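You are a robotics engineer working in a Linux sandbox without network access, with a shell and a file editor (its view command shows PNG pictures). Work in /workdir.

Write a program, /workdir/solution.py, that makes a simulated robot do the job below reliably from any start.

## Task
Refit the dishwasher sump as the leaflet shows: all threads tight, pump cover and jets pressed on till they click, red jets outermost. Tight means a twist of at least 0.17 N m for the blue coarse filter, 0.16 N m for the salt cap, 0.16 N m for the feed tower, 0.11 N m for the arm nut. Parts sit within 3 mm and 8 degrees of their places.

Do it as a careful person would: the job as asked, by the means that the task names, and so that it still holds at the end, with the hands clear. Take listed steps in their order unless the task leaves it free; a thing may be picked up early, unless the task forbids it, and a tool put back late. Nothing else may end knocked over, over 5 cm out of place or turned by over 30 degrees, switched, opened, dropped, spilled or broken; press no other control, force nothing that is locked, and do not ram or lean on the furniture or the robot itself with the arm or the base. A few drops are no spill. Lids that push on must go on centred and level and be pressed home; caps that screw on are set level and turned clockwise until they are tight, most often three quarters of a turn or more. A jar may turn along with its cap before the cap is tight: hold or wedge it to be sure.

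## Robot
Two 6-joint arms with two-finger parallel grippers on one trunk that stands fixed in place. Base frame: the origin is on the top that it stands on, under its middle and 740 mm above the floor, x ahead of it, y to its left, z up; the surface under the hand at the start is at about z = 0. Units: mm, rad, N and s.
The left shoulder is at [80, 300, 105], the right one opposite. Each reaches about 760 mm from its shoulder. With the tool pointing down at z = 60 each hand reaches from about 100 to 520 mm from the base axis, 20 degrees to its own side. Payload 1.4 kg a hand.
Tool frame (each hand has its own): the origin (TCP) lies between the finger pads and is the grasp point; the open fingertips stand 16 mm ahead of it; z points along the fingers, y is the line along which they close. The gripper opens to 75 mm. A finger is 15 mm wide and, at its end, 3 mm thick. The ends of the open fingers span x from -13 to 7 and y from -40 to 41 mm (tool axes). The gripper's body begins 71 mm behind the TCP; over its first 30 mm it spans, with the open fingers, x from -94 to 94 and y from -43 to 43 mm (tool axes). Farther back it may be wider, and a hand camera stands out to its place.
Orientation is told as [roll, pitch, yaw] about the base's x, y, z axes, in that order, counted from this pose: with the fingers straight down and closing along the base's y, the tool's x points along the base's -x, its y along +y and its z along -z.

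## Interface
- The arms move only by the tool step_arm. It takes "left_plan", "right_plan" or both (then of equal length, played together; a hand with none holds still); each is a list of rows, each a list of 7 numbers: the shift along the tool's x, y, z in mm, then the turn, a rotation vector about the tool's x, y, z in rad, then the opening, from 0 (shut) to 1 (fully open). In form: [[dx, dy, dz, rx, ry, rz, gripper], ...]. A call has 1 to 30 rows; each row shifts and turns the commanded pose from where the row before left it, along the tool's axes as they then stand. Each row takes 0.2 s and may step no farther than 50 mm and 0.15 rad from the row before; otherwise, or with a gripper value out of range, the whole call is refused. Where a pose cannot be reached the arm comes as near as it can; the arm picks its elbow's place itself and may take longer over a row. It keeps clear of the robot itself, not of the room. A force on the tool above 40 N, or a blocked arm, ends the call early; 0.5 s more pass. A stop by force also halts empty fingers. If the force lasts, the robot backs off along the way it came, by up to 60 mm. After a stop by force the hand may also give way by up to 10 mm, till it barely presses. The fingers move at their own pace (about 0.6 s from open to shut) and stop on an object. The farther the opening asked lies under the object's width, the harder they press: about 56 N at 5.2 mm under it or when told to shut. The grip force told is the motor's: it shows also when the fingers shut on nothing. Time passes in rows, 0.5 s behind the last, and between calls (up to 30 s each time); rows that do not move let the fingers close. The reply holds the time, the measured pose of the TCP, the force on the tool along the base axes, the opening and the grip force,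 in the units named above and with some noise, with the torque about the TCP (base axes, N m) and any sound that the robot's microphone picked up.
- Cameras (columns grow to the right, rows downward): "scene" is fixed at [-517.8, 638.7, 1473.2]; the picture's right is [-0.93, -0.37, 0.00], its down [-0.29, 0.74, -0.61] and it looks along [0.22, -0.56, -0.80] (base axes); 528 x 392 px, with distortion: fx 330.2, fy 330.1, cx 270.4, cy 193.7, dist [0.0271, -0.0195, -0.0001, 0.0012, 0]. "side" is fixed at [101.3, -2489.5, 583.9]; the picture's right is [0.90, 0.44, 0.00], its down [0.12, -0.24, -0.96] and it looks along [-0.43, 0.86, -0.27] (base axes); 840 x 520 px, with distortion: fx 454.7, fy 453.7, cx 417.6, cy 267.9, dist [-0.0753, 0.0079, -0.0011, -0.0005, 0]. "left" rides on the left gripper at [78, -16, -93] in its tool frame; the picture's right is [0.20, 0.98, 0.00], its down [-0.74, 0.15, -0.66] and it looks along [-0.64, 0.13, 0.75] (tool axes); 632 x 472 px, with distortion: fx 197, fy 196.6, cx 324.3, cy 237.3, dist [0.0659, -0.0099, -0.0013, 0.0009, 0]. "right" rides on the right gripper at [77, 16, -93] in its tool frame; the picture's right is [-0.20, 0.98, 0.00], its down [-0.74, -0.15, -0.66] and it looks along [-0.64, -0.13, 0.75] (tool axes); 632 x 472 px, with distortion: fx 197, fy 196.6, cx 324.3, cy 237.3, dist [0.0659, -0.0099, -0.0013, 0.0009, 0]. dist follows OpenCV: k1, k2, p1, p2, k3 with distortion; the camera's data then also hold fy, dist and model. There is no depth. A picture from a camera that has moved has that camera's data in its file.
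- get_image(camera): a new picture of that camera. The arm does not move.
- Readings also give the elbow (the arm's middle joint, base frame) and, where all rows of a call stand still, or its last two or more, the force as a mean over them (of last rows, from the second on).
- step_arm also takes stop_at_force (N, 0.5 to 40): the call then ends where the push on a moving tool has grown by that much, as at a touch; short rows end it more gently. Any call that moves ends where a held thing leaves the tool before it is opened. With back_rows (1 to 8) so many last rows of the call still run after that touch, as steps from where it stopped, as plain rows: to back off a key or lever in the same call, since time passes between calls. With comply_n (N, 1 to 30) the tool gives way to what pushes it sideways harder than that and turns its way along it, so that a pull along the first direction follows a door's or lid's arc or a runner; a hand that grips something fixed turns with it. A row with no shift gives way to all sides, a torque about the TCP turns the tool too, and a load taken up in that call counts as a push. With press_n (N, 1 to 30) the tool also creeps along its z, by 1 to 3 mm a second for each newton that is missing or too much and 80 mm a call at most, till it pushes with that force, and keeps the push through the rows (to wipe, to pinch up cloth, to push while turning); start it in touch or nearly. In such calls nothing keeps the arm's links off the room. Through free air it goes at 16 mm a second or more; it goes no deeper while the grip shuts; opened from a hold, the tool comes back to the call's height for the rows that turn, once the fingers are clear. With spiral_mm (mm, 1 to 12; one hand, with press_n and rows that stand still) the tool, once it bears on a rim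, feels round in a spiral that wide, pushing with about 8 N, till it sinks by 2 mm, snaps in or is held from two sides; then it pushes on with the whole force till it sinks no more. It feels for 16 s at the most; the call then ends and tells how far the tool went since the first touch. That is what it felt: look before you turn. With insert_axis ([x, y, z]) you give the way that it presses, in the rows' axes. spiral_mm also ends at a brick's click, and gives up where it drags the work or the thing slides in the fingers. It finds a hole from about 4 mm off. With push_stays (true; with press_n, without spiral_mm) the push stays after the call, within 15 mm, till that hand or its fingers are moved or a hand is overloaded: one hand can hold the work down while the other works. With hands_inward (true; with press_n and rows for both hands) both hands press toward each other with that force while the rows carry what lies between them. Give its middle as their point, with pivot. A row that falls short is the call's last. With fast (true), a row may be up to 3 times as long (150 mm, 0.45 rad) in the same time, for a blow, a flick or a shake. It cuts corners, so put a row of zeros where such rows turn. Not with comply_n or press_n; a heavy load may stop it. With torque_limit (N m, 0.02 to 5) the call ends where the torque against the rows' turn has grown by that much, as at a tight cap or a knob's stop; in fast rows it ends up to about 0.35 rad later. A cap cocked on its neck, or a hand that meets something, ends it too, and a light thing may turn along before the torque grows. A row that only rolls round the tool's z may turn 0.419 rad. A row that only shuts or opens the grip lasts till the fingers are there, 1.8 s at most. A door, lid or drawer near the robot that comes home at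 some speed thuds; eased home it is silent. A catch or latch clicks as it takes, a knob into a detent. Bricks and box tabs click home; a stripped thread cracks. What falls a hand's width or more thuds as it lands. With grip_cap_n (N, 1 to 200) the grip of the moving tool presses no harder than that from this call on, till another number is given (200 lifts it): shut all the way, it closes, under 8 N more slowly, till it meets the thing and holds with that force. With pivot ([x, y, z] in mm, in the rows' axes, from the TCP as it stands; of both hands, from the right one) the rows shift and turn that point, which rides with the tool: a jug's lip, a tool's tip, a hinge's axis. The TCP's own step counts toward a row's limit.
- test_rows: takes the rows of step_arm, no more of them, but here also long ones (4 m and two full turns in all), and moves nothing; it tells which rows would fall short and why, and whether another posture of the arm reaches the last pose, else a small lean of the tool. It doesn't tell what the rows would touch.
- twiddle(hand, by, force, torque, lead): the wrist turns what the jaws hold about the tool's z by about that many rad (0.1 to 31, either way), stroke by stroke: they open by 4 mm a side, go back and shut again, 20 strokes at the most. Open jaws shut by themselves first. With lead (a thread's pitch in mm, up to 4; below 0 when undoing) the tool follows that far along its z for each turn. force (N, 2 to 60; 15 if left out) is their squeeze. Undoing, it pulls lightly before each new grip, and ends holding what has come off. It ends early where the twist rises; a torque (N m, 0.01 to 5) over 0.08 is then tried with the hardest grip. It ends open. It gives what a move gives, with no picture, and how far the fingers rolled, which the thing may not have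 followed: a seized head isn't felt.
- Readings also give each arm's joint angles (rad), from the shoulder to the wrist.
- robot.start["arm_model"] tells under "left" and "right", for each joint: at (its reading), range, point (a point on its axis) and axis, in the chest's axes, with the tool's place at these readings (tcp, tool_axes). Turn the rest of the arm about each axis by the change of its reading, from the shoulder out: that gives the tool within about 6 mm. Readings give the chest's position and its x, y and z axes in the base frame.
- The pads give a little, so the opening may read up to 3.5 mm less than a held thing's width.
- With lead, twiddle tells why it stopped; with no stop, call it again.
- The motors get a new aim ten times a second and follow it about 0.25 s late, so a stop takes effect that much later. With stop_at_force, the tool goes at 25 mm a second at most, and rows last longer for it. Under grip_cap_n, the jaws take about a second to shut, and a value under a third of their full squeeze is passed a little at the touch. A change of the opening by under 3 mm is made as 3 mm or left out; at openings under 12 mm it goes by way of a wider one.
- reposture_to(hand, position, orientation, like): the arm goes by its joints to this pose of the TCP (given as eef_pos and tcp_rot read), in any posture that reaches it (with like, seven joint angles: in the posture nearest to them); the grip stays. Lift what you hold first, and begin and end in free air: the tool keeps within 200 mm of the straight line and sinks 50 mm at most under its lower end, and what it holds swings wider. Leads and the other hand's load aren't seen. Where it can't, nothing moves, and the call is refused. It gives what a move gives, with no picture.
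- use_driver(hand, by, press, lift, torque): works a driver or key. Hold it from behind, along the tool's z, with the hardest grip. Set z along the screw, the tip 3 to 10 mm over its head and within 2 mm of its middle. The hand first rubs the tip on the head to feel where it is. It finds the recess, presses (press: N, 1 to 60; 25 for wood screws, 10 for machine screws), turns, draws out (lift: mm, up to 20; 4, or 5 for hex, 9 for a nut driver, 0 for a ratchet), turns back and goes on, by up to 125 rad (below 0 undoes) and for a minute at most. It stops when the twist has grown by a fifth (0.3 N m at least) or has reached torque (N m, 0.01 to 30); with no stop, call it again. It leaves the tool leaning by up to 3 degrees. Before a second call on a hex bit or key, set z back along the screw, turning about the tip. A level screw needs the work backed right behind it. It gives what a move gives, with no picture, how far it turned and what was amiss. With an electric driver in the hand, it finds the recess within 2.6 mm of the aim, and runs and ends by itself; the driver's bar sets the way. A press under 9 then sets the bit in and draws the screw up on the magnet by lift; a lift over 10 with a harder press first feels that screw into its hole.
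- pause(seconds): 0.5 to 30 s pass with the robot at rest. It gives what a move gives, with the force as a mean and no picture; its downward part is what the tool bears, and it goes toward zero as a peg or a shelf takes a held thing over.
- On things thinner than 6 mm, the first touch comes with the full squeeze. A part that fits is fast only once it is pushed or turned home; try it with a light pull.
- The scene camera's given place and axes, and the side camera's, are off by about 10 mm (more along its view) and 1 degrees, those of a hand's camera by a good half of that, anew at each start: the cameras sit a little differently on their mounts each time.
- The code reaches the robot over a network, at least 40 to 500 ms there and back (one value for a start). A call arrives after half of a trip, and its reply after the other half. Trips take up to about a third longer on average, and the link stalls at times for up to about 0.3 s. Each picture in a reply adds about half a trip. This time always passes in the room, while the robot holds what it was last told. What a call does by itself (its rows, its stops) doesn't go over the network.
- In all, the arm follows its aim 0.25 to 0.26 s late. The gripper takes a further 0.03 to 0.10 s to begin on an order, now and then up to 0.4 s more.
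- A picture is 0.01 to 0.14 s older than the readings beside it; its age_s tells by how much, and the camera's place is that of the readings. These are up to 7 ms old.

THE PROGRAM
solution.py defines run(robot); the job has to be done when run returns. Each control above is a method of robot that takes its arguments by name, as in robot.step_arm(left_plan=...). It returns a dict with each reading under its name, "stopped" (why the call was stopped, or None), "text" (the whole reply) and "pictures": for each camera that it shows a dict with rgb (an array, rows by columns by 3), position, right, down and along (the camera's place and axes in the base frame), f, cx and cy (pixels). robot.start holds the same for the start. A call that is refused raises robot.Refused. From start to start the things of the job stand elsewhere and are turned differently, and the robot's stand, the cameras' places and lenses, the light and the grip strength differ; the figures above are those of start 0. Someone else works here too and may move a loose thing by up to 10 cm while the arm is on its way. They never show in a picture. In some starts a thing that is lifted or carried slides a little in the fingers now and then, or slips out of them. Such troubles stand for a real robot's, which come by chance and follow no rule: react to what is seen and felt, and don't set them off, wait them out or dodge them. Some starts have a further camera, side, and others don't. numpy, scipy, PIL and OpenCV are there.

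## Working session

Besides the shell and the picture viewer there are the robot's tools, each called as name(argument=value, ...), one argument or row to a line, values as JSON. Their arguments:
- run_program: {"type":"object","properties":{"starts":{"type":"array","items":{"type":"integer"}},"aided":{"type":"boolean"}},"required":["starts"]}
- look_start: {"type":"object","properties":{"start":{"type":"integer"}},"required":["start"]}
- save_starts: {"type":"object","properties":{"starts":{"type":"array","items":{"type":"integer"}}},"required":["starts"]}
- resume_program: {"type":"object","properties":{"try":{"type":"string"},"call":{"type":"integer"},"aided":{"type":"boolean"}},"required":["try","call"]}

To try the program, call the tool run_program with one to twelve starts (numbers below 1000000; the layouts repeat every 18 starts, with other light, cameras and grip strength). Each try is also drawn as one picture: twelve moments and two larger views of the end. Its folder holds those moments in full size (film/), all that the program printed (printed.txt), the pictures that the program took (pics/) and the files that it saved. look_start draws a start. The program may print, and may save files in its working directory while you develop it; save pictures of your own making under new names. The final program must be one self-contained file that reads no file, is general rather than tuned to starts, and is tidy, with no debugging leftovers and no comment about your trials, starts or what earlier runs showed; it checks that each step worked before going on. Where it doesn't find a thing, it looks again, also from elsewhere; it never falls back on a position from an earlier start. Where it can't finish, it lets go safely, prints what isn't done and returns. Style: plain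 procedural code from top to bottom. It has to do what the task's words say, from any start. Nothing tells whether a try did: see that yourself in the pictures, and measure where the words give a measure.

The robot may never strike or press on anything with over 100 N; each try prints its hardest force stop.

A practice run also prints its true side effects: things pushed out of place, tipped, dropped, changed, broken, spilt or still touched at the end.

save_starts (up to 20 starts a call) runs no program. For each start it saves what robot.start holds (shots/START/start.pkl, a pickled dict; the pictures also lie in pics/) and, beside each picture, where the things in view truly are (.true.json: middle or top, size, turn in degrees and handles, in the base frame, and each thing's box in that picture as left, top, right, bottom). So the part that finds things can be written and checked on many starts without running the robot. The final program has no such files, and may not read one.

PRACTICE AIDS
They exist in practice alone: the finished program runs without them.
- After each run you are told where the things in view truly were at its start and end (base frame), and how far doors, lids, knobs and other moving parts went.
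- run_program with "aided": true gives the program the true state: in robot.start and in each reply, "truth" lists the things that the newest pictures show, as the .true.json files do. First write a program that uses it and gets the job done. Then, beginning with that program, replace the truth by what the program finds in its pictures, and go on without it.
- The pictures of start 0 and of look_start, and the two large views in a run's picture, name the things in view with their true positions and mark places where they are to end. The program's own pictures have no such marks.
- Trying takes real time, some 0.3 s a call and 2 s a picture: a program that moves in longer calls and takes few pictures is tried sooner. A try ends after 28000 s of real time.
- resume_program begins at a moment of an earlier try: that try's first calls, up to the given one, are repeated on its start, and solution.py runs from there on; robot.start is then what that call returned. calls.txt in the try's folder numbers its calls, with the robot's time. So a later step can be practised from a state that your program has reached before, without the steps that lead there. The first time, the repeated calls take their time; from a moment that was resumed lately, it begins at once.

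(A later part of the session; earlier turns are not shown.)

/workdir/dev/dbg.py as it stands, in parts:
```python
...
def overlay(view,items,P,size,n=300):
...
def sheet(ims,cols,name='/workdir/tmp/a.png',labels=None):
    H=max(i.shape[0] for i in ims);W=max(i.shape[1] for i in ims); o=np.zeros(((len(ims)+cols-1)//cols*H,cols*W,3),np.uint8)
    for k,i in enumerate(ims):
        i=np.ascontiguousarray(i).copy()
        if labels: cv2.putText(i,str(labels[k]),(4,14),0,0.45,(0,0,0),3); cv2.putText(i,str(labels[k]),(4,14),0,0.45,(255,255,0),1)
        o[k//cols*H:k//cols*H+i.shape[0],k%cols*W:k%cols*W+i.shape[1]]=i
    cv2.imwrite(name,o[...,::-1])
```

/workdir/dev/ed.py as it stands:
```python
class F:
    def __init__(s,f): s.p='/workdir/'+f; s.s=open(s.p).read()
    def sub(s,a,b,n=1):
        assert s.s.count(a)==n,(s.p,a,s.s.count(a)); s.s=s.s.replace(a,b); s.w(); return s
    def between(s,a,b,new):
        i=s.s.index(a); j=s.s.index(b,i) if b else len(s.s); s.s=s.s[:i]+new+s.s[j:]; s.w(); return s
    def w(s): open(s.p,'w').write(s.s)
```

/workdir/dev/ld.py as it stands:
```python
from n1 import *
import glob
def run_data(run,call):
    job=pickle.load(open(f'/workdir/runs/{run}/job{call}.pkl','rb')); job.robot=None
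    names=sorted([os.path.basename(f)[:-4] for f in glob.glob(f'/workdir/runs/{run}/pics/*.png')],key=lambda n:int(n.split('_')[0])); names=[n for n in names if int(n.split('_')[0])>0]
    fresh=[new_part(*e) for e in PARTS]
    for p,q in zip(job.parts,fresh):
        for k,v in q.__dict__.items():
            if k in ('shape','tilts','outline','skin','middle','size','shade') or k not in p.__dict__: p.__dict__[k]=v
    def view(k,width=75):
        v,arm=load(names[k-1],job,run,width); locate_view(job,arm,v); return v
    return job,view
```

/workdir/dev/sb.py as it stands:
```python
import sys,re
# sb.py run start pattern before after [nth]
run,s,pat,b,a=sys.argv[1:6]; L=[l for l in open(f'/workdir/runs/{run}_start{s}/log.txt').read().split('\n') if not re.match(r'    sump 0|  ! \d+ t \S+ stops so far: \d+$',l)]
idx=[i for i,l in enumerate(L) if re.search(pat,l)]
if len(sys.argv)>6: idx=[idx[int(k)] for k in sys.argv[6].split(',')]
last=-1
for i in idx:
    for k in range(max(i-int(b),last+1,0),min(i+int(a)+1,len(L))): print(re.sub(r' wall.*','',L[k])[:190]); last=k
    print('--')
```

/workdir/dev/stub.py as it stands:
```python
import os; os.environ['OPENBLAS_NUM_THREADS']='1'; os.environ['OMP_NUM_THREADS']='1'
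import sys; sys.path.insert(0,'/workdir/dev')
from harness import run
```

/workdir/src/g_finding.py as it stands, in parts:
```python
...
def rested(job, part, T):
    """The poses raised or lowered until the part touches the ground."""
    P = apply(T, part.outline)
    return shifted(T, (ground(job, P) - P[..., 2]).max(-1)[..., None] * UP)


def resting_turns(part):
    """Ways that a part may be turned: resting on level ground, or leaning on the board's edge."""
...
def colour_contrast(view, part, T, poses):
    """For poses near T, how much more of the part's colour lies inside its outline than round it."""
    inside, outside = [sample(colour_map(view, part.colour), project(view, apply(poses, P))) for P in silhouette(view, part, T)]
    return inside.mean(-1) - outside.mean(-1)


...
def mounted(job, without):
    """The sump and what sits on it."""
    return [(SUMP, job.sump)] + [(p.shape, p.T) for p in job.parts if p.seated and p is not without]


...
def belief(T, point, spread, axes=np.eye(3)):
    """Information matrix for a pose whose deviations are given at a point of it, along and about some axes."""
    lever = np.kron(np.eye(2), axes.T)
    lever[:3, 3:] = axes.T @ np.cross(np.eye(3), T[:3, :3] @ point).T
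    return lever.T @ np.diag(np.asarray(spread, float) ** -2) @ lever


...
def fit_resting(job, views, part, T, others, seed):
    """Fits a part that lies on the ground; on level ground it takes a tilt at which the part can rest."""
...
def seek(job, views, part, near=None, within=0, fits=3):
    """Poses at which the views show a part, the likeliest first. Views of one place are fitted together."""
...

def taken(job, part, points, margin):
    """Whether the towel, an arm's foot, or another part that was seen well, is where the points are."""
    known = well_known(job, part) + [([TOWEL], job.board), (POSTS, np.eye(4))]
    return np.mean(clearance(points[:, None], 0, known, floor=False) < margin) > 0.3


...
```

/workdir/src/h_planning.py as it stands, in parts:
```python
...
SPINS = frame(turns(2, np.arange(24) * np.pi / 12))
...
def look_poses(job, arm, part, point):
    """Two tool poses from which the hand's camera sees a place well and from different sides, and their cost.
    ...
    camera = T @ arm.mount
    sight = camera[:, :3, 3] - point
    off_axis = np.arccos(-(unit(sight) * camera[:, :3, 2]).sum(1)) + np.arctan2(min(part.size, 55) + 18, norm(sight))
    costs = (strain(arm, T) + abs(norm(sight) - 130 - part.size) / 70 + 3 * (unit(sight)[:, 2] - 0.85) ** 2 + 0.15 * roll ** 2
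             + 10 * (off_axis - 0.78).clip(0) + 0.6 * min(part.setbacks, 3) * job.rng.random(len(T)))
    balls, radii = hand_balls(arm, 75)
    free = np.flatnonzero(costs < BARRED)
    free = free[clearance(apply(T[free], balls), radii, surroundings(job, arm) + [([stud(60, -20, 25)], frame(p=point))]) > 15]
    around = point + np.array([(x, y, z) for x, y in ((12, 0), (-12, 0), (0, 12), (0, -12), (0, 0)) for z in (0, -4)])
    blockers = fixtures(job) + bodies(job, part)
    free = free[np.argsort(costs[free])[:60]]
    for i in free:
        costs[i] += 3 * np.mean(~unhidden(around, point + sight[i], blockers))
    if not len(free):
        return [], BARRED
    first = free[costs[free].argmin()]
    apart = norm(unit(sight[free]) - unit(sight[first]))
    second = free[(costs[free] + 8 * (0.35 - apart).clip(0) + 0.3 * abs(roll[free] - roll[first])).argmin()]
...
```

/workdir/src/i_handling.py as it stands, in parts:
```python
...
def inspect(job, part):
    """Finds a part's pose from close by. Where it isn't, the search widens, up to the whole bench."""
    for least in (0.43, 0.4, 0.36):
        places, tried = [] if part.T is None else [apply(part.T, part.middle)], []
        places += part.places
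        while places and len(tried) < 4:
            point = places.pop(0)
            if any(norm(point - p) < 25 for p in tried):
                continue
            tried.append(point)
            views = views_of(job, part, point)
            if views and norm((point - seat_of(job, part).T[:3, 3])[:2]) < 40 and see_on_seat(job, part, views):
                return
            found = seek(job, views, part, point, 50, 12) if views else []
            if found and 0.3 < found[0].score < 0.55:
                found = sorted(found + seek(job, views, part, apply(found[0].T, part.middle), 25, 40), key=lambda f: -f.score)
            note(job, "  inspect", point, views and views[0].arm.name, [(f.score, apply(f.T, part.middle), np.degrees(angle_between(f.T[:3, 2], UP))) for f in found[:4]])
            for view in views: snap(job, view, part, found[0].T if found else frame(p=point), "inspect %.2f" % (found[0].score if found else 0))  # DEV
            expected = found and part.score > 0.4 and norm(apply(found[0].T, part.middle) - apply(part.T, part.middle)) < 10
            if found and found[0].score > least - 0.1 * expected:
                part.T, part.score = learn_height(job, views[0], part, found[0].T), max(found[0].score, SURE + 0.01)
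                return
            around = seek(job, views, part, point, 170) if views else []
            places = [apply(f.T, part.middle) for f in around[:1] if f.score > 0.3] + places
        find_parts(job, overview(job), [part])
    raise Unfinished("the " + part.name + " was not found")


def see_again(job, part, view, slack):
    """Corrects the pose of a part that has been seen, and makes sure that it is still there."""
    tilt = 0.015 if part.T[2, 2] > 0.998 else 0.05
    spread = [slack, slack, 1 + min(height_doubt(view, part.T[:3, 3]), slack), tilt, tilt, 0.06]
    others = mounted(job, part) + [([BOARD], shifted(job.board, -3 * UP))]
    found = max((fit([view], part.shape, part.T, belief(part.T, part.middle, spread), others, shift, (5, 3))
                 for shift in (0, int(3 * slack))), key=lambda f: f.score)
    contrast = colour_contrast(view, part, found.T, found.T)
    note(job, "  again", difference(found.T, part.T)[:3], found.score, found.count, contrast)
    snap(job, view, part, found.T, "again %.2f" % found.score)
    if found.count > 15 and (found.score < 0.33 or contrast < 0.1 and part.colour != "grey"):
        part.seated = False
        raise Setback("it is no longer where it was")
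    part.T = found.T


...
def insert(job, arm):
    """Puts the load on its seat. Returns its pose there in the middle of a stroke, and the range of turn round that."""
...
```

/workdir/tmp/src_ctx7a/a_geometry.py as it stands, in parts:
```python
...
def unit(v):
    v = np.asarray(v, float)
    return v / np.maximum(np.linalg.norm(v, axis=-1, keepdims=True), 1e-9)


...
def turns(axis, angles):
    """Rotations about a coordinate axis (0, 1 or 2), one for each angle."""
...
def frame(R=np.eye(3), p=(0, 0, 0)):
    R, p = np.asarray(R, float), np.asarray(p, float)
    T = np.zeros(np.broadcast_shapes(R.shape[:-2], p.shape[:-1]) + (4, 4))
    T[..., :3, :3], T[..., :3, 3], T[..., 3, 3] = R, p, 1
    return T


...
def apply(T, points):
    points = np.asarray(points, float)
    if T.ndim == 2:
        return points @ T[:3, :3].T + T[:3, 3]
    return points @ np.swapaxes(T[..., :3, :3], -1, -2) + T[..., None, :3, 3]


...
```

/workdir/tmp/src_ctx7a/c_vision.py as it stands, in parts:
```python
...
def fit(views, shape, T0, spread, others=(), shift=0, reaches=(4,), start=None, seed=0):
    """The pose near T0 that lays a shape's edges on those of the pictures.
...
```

```bash
cd /workdir; python dev/sb.py 019 33 SETBACK 7 1 | cut -c1-200 | head -90; grep KEEP runs/019_start33/log.txt | tr '\n' ' '
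```

```text
      #142 p136 seat 0.69: mine-true [0.2 -1.0 0.0] true [418.0, -14.0, 131.0] tilt 0 yaw -85.0 [122.0, 140.0]
KEEP 713
PART spray arm call 713 t 1295.70
PART red jet call 713 t 1295.70
  inspect [511.9 -121.2 10.5] right ((0.39 [509.0 -120.0 7.6] 90.20) (0.39 [509.0 -119.9 7.5] 90.21) (0.39 [508.9 -120.0 7.7] 90.19) (0.37 [513.5 -119.7 9.2] 134.01))
      #143 p138 inspect 0.39: mine-true [-5.8 -0.4 -0.4] true [515.0, -117.0, 8.0] tilt 90 yaw 92.0 [-3.0, 19.0]
      #144 p138 inspect 0.39: mine-true [-5.8 -0.4 -0.4] true [515.0, -117.0, 8.0] tilt 90 yaw 92.0 [-3.0, 19.0]
SETBACK red jet no hand can take it where it lies
  support [-0.5 0.6 -1.0 0.1 -0.1 -0.2] 0.61 162 2
--
      #145 p140 support 0.61: mine-true [-0.5 -0.5 -1.7] true [422.0, 111.0, 119.0] tilt 0 yaw -92.0 [106.0, 131.0]
  inspect [508.8 -120.3 8.3] right ((0.43 [515.6 -118.4 7.6] 98.58) (0.41 [509.3 -119.9 7.4] 90.13) (0.41 [509.3 -119.9 7.4] 90.12) (0.41 [509.3 -119.9 7.4] 90.14))
      #146 p142 inspect 0.43: mine-true [4.0 1.4 -0.4] true [515.0, -117.0, 8.0] tilt 90 yaw 92.0 [-3.0, 19.0]
      #147 p142 inspect 0.43: mine-true [4.0 1.4 -0.4] true [515.0, -117.0, 8.0] tilt 90 yaw 92.0 [-3.0, 19.0]
SETBACK red jet no hand can take it where it lies
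  support [-0.5 0.8 -0.7 0.1 -0.1 -0.2] 0.60 152 2
--
      #148 p144 support 0.60: mine-true [-0.5 -0.2 -1.4] true [422.0, 111.0, 119.0] tilt 0 yaw -92.0 [106.0, 131.0]
  inspect [515.6 -118.4 7.7] right ((0.45 [515.5 -118.3 6.5] 90.16) (0.45 [515.5 -118.3 6.6] 90.18) (0.45 [515.5 -118.3 6.6] 90.12) (0.45 [515.7 -118.2 6.3] 90.06))
      #149 p146 inspect 0.45: mine-true [3.2 0.7 -1.5] true [515.0, -117.0, 8.0] tilt 90 yaw 92.0 [-3.0, 19.0]
      #150 p146 inspect 0.45: mine-true [3.2 0.7 -1.5] true [515.0, -117.0, 8.0] tilt 90 yaw 92.0 [-3.0, 19.0]
  plan right 10.85 lean 180.00 18.20 joints (0.39 0.69 1.37 0.67 0.15 0.32) True
  again [2.2 13.2 1.0] 0.47 69 -0.14
      #151 p147 again 0.47: mine-true [5.3 13.9 -0.4] true [515.0, -117.0, 8.0] tilt 90 yaw 92.0 [-3.0, 19.0]
SETBACK red jet it is no longer where it was
  support [-0.3 1.1 -1.0 -0.0 -0.1 -0.2] 0.60 153 2
--
      #153 p151 inspect 0.45: mine-true [4.3 1.5 -1.3] true [515.0, -117.0, 8.0] tilt 90 yaw 92.0 [-3.0, 19.0]
      #154 p151 inspect 0.45: mine-true [4.3 1.5 -1.3] true [515.0, -117.0, 8.0] tilt 90 yaw 92.0 [-3.0, 19.0]
  plan right 11.95 lean 180.00 18.20 joints (0.36 0.98 0.80 1.19 0.06 0.32) True
  again [-16.6 -5.1 -1.6] 0.47 71 0.57
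      #155 p152 again 0.47: mine-true [-12.5 -3.7 -2.6] true [515.0, -117.0, 8.0] tilt 90 yaw 92.0 [-3.0, 19.0]
  again [1.0 -2.8 1.1] 0.23 77 -0.19
      #156 p153 again 0.23: mine-true [-11.6 -6.5 -1.5] true [515.0, -117.0, 8.0] tilt 90 yaw 92.0 [-3.0, 19.0]
SETBACK red jet it is no longer where it was
  support [-0.1 0.4 -0.6 0.3 -0.1 0.3] 0.55 150 2
--
  again [1.6 0.3 0.0] 0.54 53 0.44
      #160 p158 again 0.54: mine-true [6.7 0.2 -2.1] true [515.0, -117.0, 8.0] tilt 90 yaw 92.0 [-3.0, 19.0]
  again [0.1 -1.5 1.0] 0.47 58 0.18
      #161 p159 again 0.47: mine-true [6.9 -1.3 -1.0] true [515.0, -117.0, 8.0] tilt 90 yaw 92.0 [-3.0, 19.0]
  grip right miss [-2.7 0.3 -1.1] width 14.60 15.80 F [1.2 1.3 -0.4]
  load [2.0 -0.2 -2.8 0.1 0.1 0.1] 0.57 45 y -0.16
      #162 p160 load 0.57: mine-true [2.1 -0.2 -0.6] true [504.0, -120.0, 47.0] tilt 89 yaw 93.0 [36.0, 58.0]
SETBACK red jet it cannot be put down as it is held
  load [1.2 0.3 -1.7 0.1 0.3 0.2] 0.63 48 y 0.14
--
  again [3.8 1.8 -0.1] 0.58 51 0.47
      #167 p166 again 0.58: mine-true [5.0 -0.4 -1.2] true [519.0, -120.0, 8.0] tilt 90 yaw 92.0 [-2.0, 17.0]
  again [0.2 -1.1 1.2] 0.54 58 0.21
      #168 p167 again 0.54: mine-true [5.2 -1.5 0.0] true [519.0, -120.0, 8.0] tilt 90 yaw 92.0 [-2.0, 17.0]
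  grip right miss [-2.9 -0.6 -1.6] width 14.60 15.80 F [1.1 0.4 -0.6]
  load [2.6 -0.0 -2.0 0.1 -0.0 0.1] 0.66 45 y -0.03
      #169 p168 load 0.66: mine-true [2.5 -0.2 0.6] true [506.0, -123.0, 46.0] tilt 90 yaw 93.0 [37.0, 56.0]
SETBACK red jet it cannot be put down as it is held
  load [0.9 0.3 -1.3 0.0 0.2 0.1] 0.63 49 y 0.31
--
  again [-0.3 1.1 -0.9] 0.57 53 0.62
      #174 p174 again 0.57: mine-true [1.2 0.5 0.0] true [522.0, -120.0, 8.0] tilt 90 yaw 91.0 [-2.0, 17.0]
  again [0.2 -0.9 0.2] 0.58 58 0.22
      #175 p175 again 0.58: mine-true [1.5 -0.5 0.5] true [522.0, -120.0, 8.0] tilt 90 yaw 91.0 [-2.0, 17.0]
  grip right miss [-2.3 0.2 -1.9] width 14.60 15.80 F [-0.3 0.9 -0.3]
  load [0.4 0.2 -0.9 -0.2 0.5 -0.2] 0.63 42 y 0.19
      #176 p176 load 0.63: mine-true [0.7 1.2 -0.3] true [507.0, -123.0, 43.0] tilt 91 yaw 87.0 [33.0, 52.0]
SETBACK red jet it cannot be put down as it is held
  load [0.4 0.1 -0.6 -0.1 0.2 -0.2] 0.67 43 y 0.31
--
KEEP 24 KEEP 46 KEEP 71 KEEP 95 KEEP 117 KEEP 148 KEEP 239 KEEP 311 KEEP 405 KEEP 436 KEEP 475 KEEP 617 KEEP 644 KEEP 674 KEEP 713 KEEP 879 
```

```bash
cd /workdir; cat > /tmp/e2.py <<'E'
import sys; sys.path.insert(0,'/workdir/dev')
from ed import *
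i=F('src/i_handling.py')
i.sub('''    found = max((fit([view], part.shape, part.T, belief(part.T, part.middle, spread), others, shift, (5, 3))
                 for shift in (0, int(3 * slack))), key=lambda f: f.score)
''','''    tries = [fit([view], part.shape, part.T, belief(part.T, part.middle, spread), others, shift, (5, 3)) for shift in (0, int(3 * slack))]
    found = max(tries, key=lambda f: f.score + 0.3 * colour_contrast(view, part, f.T, f.T))
''')
E
python /tmp/e2.py; cd dev; cat > q3.py <<'E'
from ld import *
job,view=run_data('019_start33',713); job.rng=np.random.default_rng(0)
p=[p for p in job.parts if p.name=='red jet' and not p.seated][0]; p.nipple=125
for ks in ((137,138),(141,142),(145,146),(150,151)):
    vs=[view(k) for k in ks]; pt=apply(p.T,p.middle)
    t=time.time(); fs=seek(job,vs,p,pt,50,12); a=time.time()-t
    more=seek(job,vs,p,apply(fs[0].T,p.middle),25,40)
    print(ks,'%.1fs %.1fs'%(a,time.time()-t-a),[('%.2f'%f.score,fmt(apply(f.T,p.middle)),fmt(f.T[:3,2])) for f in (fs[0],more[0])])
for arm in job.arms.values():
    Ts,c=look_poses(job,arm,p,pt); print(arm.name,c,[fmt(unit((T@arm.mount)[:3,3]-pt)) for T in Ts])
print([fmt(unit(view(k).T[:3,3]-pt)) for k in (137,138)], job.board[:3,3])
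E
python q3.py
```

```text
(137, 138) 1.0s 1.7s [('0.64', '[515.1 -118.6 3.6]', '[1.0 0.0 0.0]'), ('0.64', '[515.1 -118.6 3.7]', '[1.0 0.0 0.0]')]
(141, 142) 1.1s 1.7s [('0.38', '[515.3 -118.8 5.7]', '[0.6 -0.5 -0.7]'), ('0.64', '[514.6 -119.5 4.6]', '[1.0 0.0 0.0]')]
(145, 146) 1.0s 1.6s [('0.37', '[514.7 -119.9 6.0]', '[0.7 0.2 -0.7]'), ('0.37', '[514.7 -120.2 6.0]', '[0.7 0.1 -0.7]')]
(150, 151) 1.0s 1.6s [('0.42', '[515.2 -119.3 5.5]', '[0.7 0.2 -0.7]'), ('0.42', '[515.2 -119.3 5.5]', '[0.7 0.2 -0.7]')]
left 3.3925195905767693 ['[-0.8 -0.0 0.6]', '[-0.7 0.5 0.6]']
right 1.7190256409527724 ['[-0.7 -0.1 0.7]', '[-0.5 -0.5 0.7]']
['[-0.7 -0.1 0.7]', '[-0.5 -0.5 0.7]'] [397.5 109.    0. ]
```

```bash
cd /workdir/dev; cat > q4.py <<'E'
from ld import *
job,view=run_data('019_start33',713); job.rng=np.random.default_rng(0)
p=[p for p in job.parts if p.name=='red jet' and not p.seated][0]; p.nipple=125
ims=[]
for ks in ((137,138),(145,146),(150,151)):
    vs=[view(k) for k in ks]; pt=apply(p.T,p.middle)
    fs=seek(job,vs,p,pt,50,40)
    others=mounted(job,p)+[([BOARD],job.board)]
    R=turns(1,np.pi/2); T=rested(job,p,frame(R,np.array([516.5,-119,8])-R@p.middle)); print(fmt(apply(T,p.middle)))
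    gs=[fit_resting(job,vs,p,T,others,s) for s in range(4)]; print([('%.2f'%g.score,fmt(apply(g.T,p.middle))) for g in gs])
    g=max(gs,key=lambda g:g.score)
    ims+=[overlay(v,[(p.shape,f.T),([BOARD],job.board)],pt,70,300) for f in (fs[0],g) for v in vs]
sheet(ims,4)
E
python q4.py
```

```text
[516.5 -119.0 7.9]
[('0.63', '[515.1 -118.6 3.7]'), ('0.64', '[515.1 -118.5 3.6]'), ('0.63', '[515.1 -118.6 3.7]'), ('0.63', '[515.0 -118.6 3.7]')]
[516.5 -119.0 7.9]
[('0.59', '[514.7 -119.9 4.5]'), ('0.59', '[514.1 -120.1 5.1]'), ('0.60', '[514.1 -120.1 5.0]'), ('0.60', '[514.2 -120.1 5.0]')]
[516.5 -119.0 7.9]
[('0.60', '[514.8 -119.6 4.2]'), ('0.61', '[514.8 -119.6 4.2]'), ('0.61', '[514.8 -119.6 4.2]'), ('0.61', '[514.8 -119.6 4.2]')]
```

View /workdir/tmp/a.png

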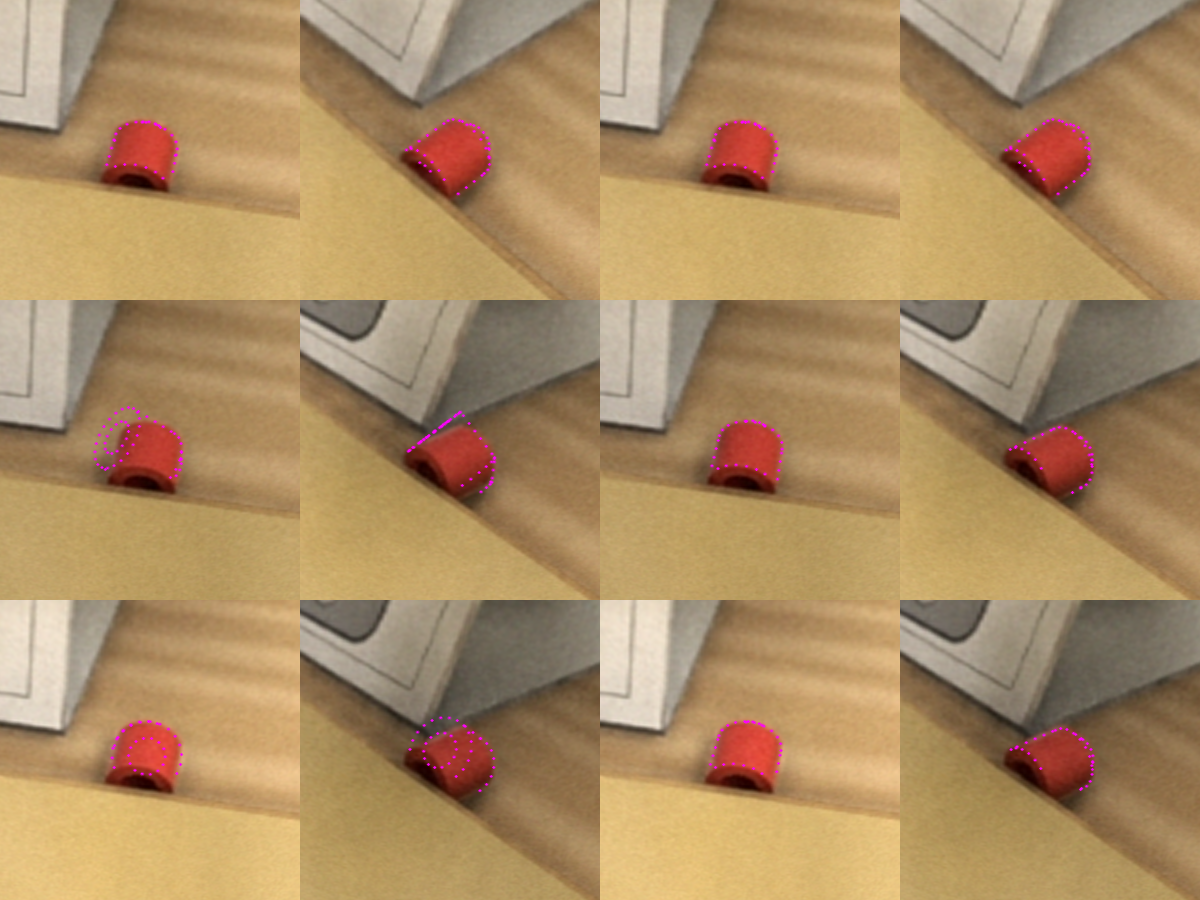

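```bash
cd /workdir/dev; cat > q4.py <<'E'
from ld import *
job,view=run_data('019_start33',713); job.rng=np.random.default_rng(0)
p=[p for p in job.parts if p.name=='red jet' and not p.seated][0]; p.nipple=125
ims=[]
for ks in ((137,138),(141,142),(145,146),(150,151)):
    vs=[view(k) for k in ks]; pt=apply(p.T,p.middle)
    fs=seek(job,vs,p,pt,50,12)
    others=mounted(job,p)+[([BOARD],job.board)]
    Rs=resting_turns(p); t=time.time()
    gs=[fit_resting(job,vs,p,T,others,0) for T in frame(Rs,apply(fs[0].T,p.middle)-Rs@p.middle)]
    gs.sort(key=lambda g:-g.score)
    print('%.2f'%fs[0].score,[('%.2f'%g.score,fmt(apply(g.T,p.middle)),fmt(g.T[:3,2])) for g in gs[:3]],time.time()-t)
E
python q4.py
```

```text
0.64 [('0.63', '[515.1 -118.6 3.7]', '[1.0 0.0 0.0]'), ('0.47', '[516.1 -117.3 4.1]', '[0.0 -1.0 -0.0]'), ('0.42', '[510.8 -118.5 3.7]', '[-1.0 -0.0 -0.0]')] 1.09433913230896
0.38 [('0.64', '[514.6 -119.5 4.7]', '[1.0 0.0 0.0]'), ('0.48', '[515.7 -118.3 4.8]', '[0.1 -1.0 -0.0]'), ('0.42', '[510.1 -119.6 4.8]', '[-1.0 -0.0 -0.0]')] 1.1294608116149902
0.37 [('0.60', '[514.7 -119.9 4.4]', '[1.0 0.0 -0.0]'), ('0.46', '[516.2 -118.7 4.0]', '[0.0 -1.0 -0.0]'), ('0.40', '[509.6 -120.2 5.4]', '[-1.0 -0.0 -0.0]')] 1.1615166664123535
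0.42 [('0.60', '[514.8 -119.5 4.2]', '[1.0 0.0 0.0]'), ('0.45', '[515.9 -118.4 4.1]', '[0.1 -1.0 -0.0]'), ('0.41', '[515.9 -118.4 3.3]', '[0.7 -0.7 -0.0]')] 1.1443850994110107
```

```bash
cd /workdir; cat > /tmp/e3.py <<'E'
import sys; sys.path.insert(0,'/workdir/dev')
from ed import *
i=F('src/i_handling.py')
i.sub('''            if found and 0.3 < found[0].score < 0.55:
                found = sorted(found + seek(job, views, part, apply(found[0].T, part.middle), 25, 40), key=lambda f: -f.score)
''','''            if found and 0.3 < found[0].score < 0.58:
                found = [fit_all_turns(job, views, part, found[0])]
''')
g=F('src/g_finding.py')
g.sub('''def taken(job, part, points, margin):''','''def fit_all_turns(job, views, part, found):
    """Fits a part anew, where it was found, from every way that it may be turned; returns the best fit."""
    Rs, others = resting_turns(part), mounted(job, part) + [([BOARD], job.board)]
    fits = [fit_resting(job, views, part, T, others, 0) for T in frame(Rs, apply(found.T, part.middle) - Rs @ part.middle)]
    return max([found] + [f for f in fits if not taken(job, part, apply(f.T, part.skin), 0)], key=lambda f: f.score)


def taken(job, part, points, margin):''')
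h=F('src/h_planning.py')
h.sub('''    around = point + np.array([(x, y, z) for x, y in ((12, 0), (-12, 0), (0, 12), (0, -12), (0, 0)) for z in (0, -4)])
''','''    around = point + np.vstack([12 * SPINS[::6, :3, 0], 6 * SPINS[::6, :3, 0] - 5 * UP, 0 * UP])
''')
E
python /tmp/e3.py; grep -n "fit_all_turns" src/*.py; cd dev; python q3.py | tail -3; sed -n 1,60p dry.py; cat build.py
```

```text
src/g_finding.py:263:def fit_all_turns(job, views, part, found):
src/i_handling.py:55:                found = [fit_all_turns(job, views, part, found[0])]
left 3.5258529239101026 ['[-0.8 -0.0 0.6]', '[-0.7 0.5 0.6]']
right 1.8523589742861053 ['[-0.7 -0.1 0.7]', '[-0.5 -0.5 0.7]']
['[-0.7 -0.1 0.7]', '[-0.5 -0.5 0.7]'] [397.5 109.    0. ]
from harness import *
import c_vision,d_robot,f_motion,g_finding,i_handling,h_planning
J=pickle.load(open('../tmp/jobs.pkl','rb'))
os.makedirs('/tmp/dry',exist_ok=True); os.chdir('/tmp/dry')
def full(job,p): s=seat_of(job,p); return (s.bearing-s.T[2,3])/THREADS[p.kind][1]*6.28 if p.kind in THREADS else 18
class Fake:
    class Refused(Exception): pass
    def __init__(s,job):
        s.job=job; s.T={h:forward(a.base,a.q)[0] for h,a in job.arms.items()}; s.w={h:75 for h in s.T}; s.t=0; s.start={'t':0}; s.q={h:a.q for h,a in job.arms.items()}
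    def get_image(s,camera): return {'text':'','pictures':{camera:dict(rgb=np.random.randint(0,255,(472,632,3),np.uint8),f=197,cx=324,cy=237)}}
    def step_arm(s,left_plan=None,right_plan=None,**k):
        h='left' if left_plan else 'right'; rows=np.array(left_plan or right_plan); arm=s.job.arms[h]; text=''
        assert len(rows)<=30 and norm(rows[:,:3]).max()<50 and norm(rows[:,3:6]).max()<.15,rows
        for r in rows:
            s.T[h]=s.T[h]@frame(turn(r[3:6]),r[:3]); q=joints_for(arm.base,s.T[h]); s.q[h]=s.q[h].clip(q-FRICTION_LAG,q+FRICTION_LAG)
            if joint_room(q)<-.02: print('   limit',q.round(2).tolist())
            b,rad=hand_balls(arm,max(r[6]*75,s.w[h])); c=clearance(apply(true_pose(arm,q),b)[None],rad,surroundings(s.job,arm,s.job.cur))[0]
            if c<-5 and s.T[h][2,3]>0 and not (arm.load and norm(rows[:,:3]).max()<12): s.job.robot.say('   TOUCH',round(c,1))
        s.t+=.2*len(rows)+.8
        s.w[h]=rows[-1,6]*75 or s.width-1.7
        T=forward(arm.base,s.q[h])[0]; tq=0
        if arm.load:
            P=true_pose(arm,joints_for(arm.base,T))@arm.held; seat=seat_of(s.job,arm.load)
            on=norm((P-seat.T)[:2,3])<9
            floor=(seat.T[2,3] if arm.load.seated else seat.bearing) if on else rested(s.job,arm.load,P)[2,3]
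            if on and floor-P[2,3]>12: text='heard: snap'; arm.load.turned=20; floor=seat.T[2,3]
            T=shifted(T,UP*max(floor-P[2,3],0)); tq=.06+.5*(arm.load.turned>full(s.job,arm.load))
        return {'t':s.t,'text':text,'stopped':None,h+'_eef_pos':T[:3,3],h+'_tcp_rot':Rotation.from_matrix(T[:3,:3]@np.diag([-1.,1,-1])).as_euler('xyz'),h+'_gripper_width':s.w[h],h+'_wrist_force':[0,0,0],h+'_ft_torque':[0,0,tq]}
def fakefit(views,shape,T0,spread,*a,**k): return Record(T=T0,score=.7,count=100,information=np.zeros((6,6)))
for m in (c_vision,d_robot,f_motion,g_finding,i_handling): m.fit=fakefit
i_handling.seek=lambda job,views,part,*a:[Record(T=part.T,score=.7)]
i_handling.colour_contrast=lambda *a:1
g0=i_handling.grip
def grip2(job,arm,part,T,width,*a): job.robot.r.width=width; job.cur=part; return g0(job,arm,part,T,width,*a)
i_handling.grip=grip2
s0=i_handling.see_on_seat
def sos(job,part,views):
    part.T=frame(part.T[:3,:3],(*seat_of(job,part).T[:2,3],seat_of(job,part).T[2,3] if part.turned>full(job,part) else seat_of(job,part).bearing))
    i_handling.fit=lambda views,shape,T0,spread,*a,**k:Record(T=T0,score=.7-.01*abs(T0[2,3]-part.T[2,3]),count=100)
    r=s0(job,part,views); i_handling.fit=fakefit; return r
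i_handling.see_on_seat=sos
def ph(job,arm): arm.load.turned=20; job.clicks+=1
i_handling.press_home=ph; i_handling.wiggle=lambda *a:0
for s in map(int,sys.argv[1:]):
    job=J[s]; old=job.parts; job.parts=[new_part(*p) for p in PARTS]
    for p,o in zip(job.parts,old): p.T=o.T; p.score=.7
    job.parts=[p for p in job.parts if p.T is not None]
    job.board=job.sump; job.drift=np.zeros((6,6)); job.clicks=0; job.cur=None
    for a in job.arms.values(): a.q=a.aim=joints_to(a,rest_pose(a)); a.load=None; a.opening=a.width=75; a.aim_checks=2
    job.robot=Logger(Fake(job)); job.robot.snap=lambda *a:0; job.robot.keep=lambda *a:0; t0=time.time()
    try: fit_all(job)
    except Unfinished as e: print('UNF',e)
    print(s,'calls',job.robot.n,'pics',job.robot.pics,'t',round(job.robot.r.t),'cpu',round(time.time()-t0),'touch',open('log.txt').read().count('TOUCH'))
import glob,re,sys
head='''"""Refits a dishwasher sump with two arms.

The hand cameras find the sump and the loose parts by fitting their shapes to the pictures; the sump also serves to
correct the arms' readings. The parts then go on in the leaflet's order, each checked by a look, a twist or a click.
"""
'''
out=[]; imports=[]
for f in sorted(glob.glob('/workdir/src/[a-z]_*.py')):
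    for l in open(f).read().rstrip('\n').split('\n'):
        s=l.strip()
        if re.match(r'from [a-z]_\w+ import \*',s) or s.endswith('# DEV') or re.match(r'(note|snap)\(',s): continue
        if s.startswith('from scipy'): imports.append(l); continue
        out.append(l.replace('# FINAL ',''))
    out+=['','']
t='\n'.join(out)
t=t.replace('import numpy as np\n','import numpy as np\n'+'\n'.join(sorted(set(imports)))+'\n',1)
t=re.sub(r'\n{4,}','\n\n\n',t).rstrip('\n')+'\n'
t=re.sub(r'(import \w+)\n\n\n# -',r'\1\n\n# -',t)
open(sys.argv[1],'w').write(head+t)
```

```bash
cd /workdir; cat > dev/lint.py <<'E'
import ast,sys,builtins,re
src=open(sys.argv[1]).read(); tree=ast.parse(src)
loads={n.id for n in ast.walk(tree) if isinstance(n,ast.Name) and isinstance(n.ctx,ast.Load)}
top=set()
for n in tree.body:
    if isinstance(n,(ast.FunctionDef,ast.ClassDef)): top.add(n.name)
    elif isinstance(n,ast.Assign): top|={m.id for t in n.targets for m in ast.walk(t) if isinstance(m,ast.Name)}
    elif isinstance(n,(ast.Import,ast.ImportFrom)): top|={a.asname or a.name for a in n.names}
print('unused top:',sorted(top-loads))
for f in [n for n in tree.body if isinstance(n,ast.FunctionDef)]:
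    st={m.id for m in ast.walk(f) if isinstance(m,ast.Name) and isinstance(m.ctx,ast.Store)}|{a.arg for m in ast.walk(f) if isinstance(m,ast.arguments) for a in m.args+[x for x in (m.vararg,m.kwarg) if x]}
    st|={m.name for m in ast.walk(f) if isinstance(m,ast.FunctionDef) and m is not f}|{m.name for m in ast.walk(f) if isinstance(m,ast.ExceptHandler) and m.name}
    ld={m.id for m in ast.walk(f) if isinstance(m,ast.Name) and isinstance(m.ctx,ast.Load)}
    if st-ld-{'_'}: print(f.name,'unused',st-ld-{'_'})
    if ld-st-top-set(dir(builtins)): print(f.name,'UNDEFINED',ld-st-top-set(dir(builtins)))
    if st&top: print(f.name,'shadows',st&top)
attr_load={n.attr for n in ast.walk(tree) if isinstance(n,ast.Attribute) and isinstance(n.ctx,ast.Load)}
fields={k.arg for n in ast.walk(tree) if isinstance(n,ast.Call) and getattr(n.func,'id','')=='Record' for k in n.keywords}|{n.attr for n in ast.walk(tree) if isinstance(n,ast.Attribute) and isinstance(n.ctx,ast.Store)}
print('unused fields:',fields-attr_load)
print('long lines:',[(i+1,len(l)) for i,l in enumerate(src.split('\n')) if len(l)>130], 'lines',src.count('\n'))
E
python dev/build.py tmp/built.py; python dev/lint.py tmp/built.py
```

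```text
unused top: ['rays', 'run']
joints_for shadows {'lift'}
unhidden shadows {'bodies'}
way_to shadows {'lift'}
unused fields: {'G', 'cost'}
long lines: [(899, 135), (948, 131), (1083, 131), (1091, 134), (1092, 131), (1351, 133), (1468, 138), (1545, 137), (1976, 133)] lines 2004
```

```bash
cd /workdir; grep -n "rays(" src/*.py dev/*.py | cut -c1-80 | head; awk 'length>125 {print FILENAME": "FNR": "$0}' tmp/built.py | cut -c1-175
```

```text
src/c_vision.py:28:def rays(view, uv):
dev/cam.py:14:def rays(c,uv):
dev/eng.py:119:def rays(view, uv):
dev/f1.py:28:    d=rays(v,[uv])[0]; print(e+d*(y-e[1])/d[1])
tmp/built.py: 197:     "fine filter": [lathe([(20.5, 0), (23, 0), (23, 7.6), (23, 33.8), (23, 42), (20.5, 42), (20.5, 33.8), (20.5, 7.6), (20.5, 0)],
tmp/built.py: 551:     given = inverse(pose) @ frame(Rotation.from_matrix(np.array([first[k] for k in ("right", "down", "along")]).T).as_matrix(),
tmp/built.py: 697:     """Distance of the hand from its own upper arm and foot, the trunk, the other arm at rest and the beam that carries both."""
tmp/built.py: 698:     balls = np.array([(10, 25, 3, 13), (10, -25, 3, 13), (82, -16 * arm.side, -130, 18), (-44, 0, -130, 40), (-44, 0, -215, 40)]
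tmp/built.py: 832: SURVEY = [(0, 280, 240, 20), (-40, 280, 240, 20), (-65, 200, 185, 5), (-15, 160, 175, 5), (40, 160, 175, 5), (45, 280, 240, 20)]
tmp/built.py: 899:                   seated=False, fast=False, setbacks=0, failed=[], nipple=0., turned=0., firm=0, checked=False, idle=[0.06], presses=0)
tmp/built.py: 932:         evidence = {"grey": np.minimum.reduce([(0.2 - yellow) / 0.16, (yellow + 0.4) / 0.2, (0.3 - abs(green + 0.03)) / 0.2]),
tmp/built.py: 948:     return np.select([(abs(apply(inverse(job.sump), P)[..., :2]) < (91, 139)).all(-1), np.hypot(x - PEG.at[0], y - PEG.at[1]) < 15,
tmp/built.py: 981:     inside, outside = [sample(colour_map(view, part.colour), project(view, apply(poses, P))) for P in silhouette(view, part, T)]
tmp/built.py: 1014:     patch = cv2.GaussianBlur(top.reshape(X.shape), (0, 0), size / 8) - cv2.GaussianBlur(top.reshape(X.shape), (0, 0), size / 3)
tmp/built.py: 1083:     T = fit(views, part.shape, T, belief(T, part.middle, [6 + doubt] * 3 + [.2] * 3), others, 4 * (seed % 2), reaches, seed=seed).T
tmp/built.py: 1091:     found = fit(views, part.shape, along_sight(job, views[0], part, T), belief(T, part.middle, spread), others, reaches=(3,), start=T)
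tmp/built.py: 1092:     singly = [fit([v], part.shape, found.T, [1] * 3 + [.004] * 3, others, reaches=(3,)).T if views[1:] else found.T for v in views]
tmp/built.py: 1093:     found.score = np.mean([rating(v, part, T, others) for v, T in zip(views, singly)]) * (1 if snug else 0.8 if level else 0.95)
tmp/built.py: 1109:         guesses = [climb(job, showing[0], part, T, [step], rng) for T in rested(job, part, frame(Rs, spot - Rs @ part.middle))]
tmp/built.py: 1178:     "ring": (TOWER_SEAT, 97.2, 138.8, 97.2), "spray arm": (TOWER_SEAT, 106, 138.8, 106), "nut": (TOWER_SEAT, 125, 138.8, 137),
tmp/built.py: 1293:             span += (span == k - 1) & (np.maximum(np.roll(costs, k, 1), np.roll(costs, -k, 1)) < np.minimum(costs + 1.5, BARRED))
tmp/built.py: 1351:     roll, pitch, x, z = [a.ravel() for a in np.meshgrid(np.radians([-100, -70, -35, 0, 35, 70, 100]), np.radians(range(-25, 66, 15)),
tmp/built.py: 1358:     costs = (strain(arm, T) + abs(norm(sight) - 130 - part.size) / 70 + 3 * (unit(sight)[:, 2] - 0.85) ** 2 + 0.15 * roll ** 2
tmp/built.py: 1362:     free = free[clearance(apply(T[free], balls), radii, surroundings(job, arm) + [([stud(60, -20, 25)], frame(p=point))]) > 15]
tmp/built.py: 1468:     tries = [fit([view], part.shape, part.T, belief(part.T, part.middle, spread), others, shift, (5, 3)) for shift in (0, int(3 * slack))]
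tmp/built.py: 1545:     snug = max((fit(views, part.shape, frame(upright(last), (*seat.T[:2, 3], z)), [.8, .8, 3, .015, .015, swing], others, reaches=(5, 3))
tmp/built.py: 1547:     free = max((fit(views, part.shape, T, belief(T, part.middle, [5, 5, 5, .2, .2, swing]), others, reaches=(10, 5, 3), seed=seed)
tmp/built.py: 1553:     seen = found.score > 0.4 and (part.colour == "grey" or max(colour_contrast(v, part, found.T, found.T) for v in views) > 0.15)
tmp/built.py: 1607:     follow(job, arm, line(arm, T, shifted(T, rise * UP)) + [joints_to(arm, backed_off(shifted(T, (rise - 14) * UP), 40))], 14)
tmp/built.py: 1755:         reply = follow(job, arm, arc(arm, P, inverse(arm.held), at, goal), down=4, **{} if part.firm else {"torque_limit": 0.15})
tmp/built.py: 1976:             free = [x for x in NIPPLES if (abs(x) > 100) == (part.colour == "red") and x not in [j.nipple for j in jets if j.seated]]
```

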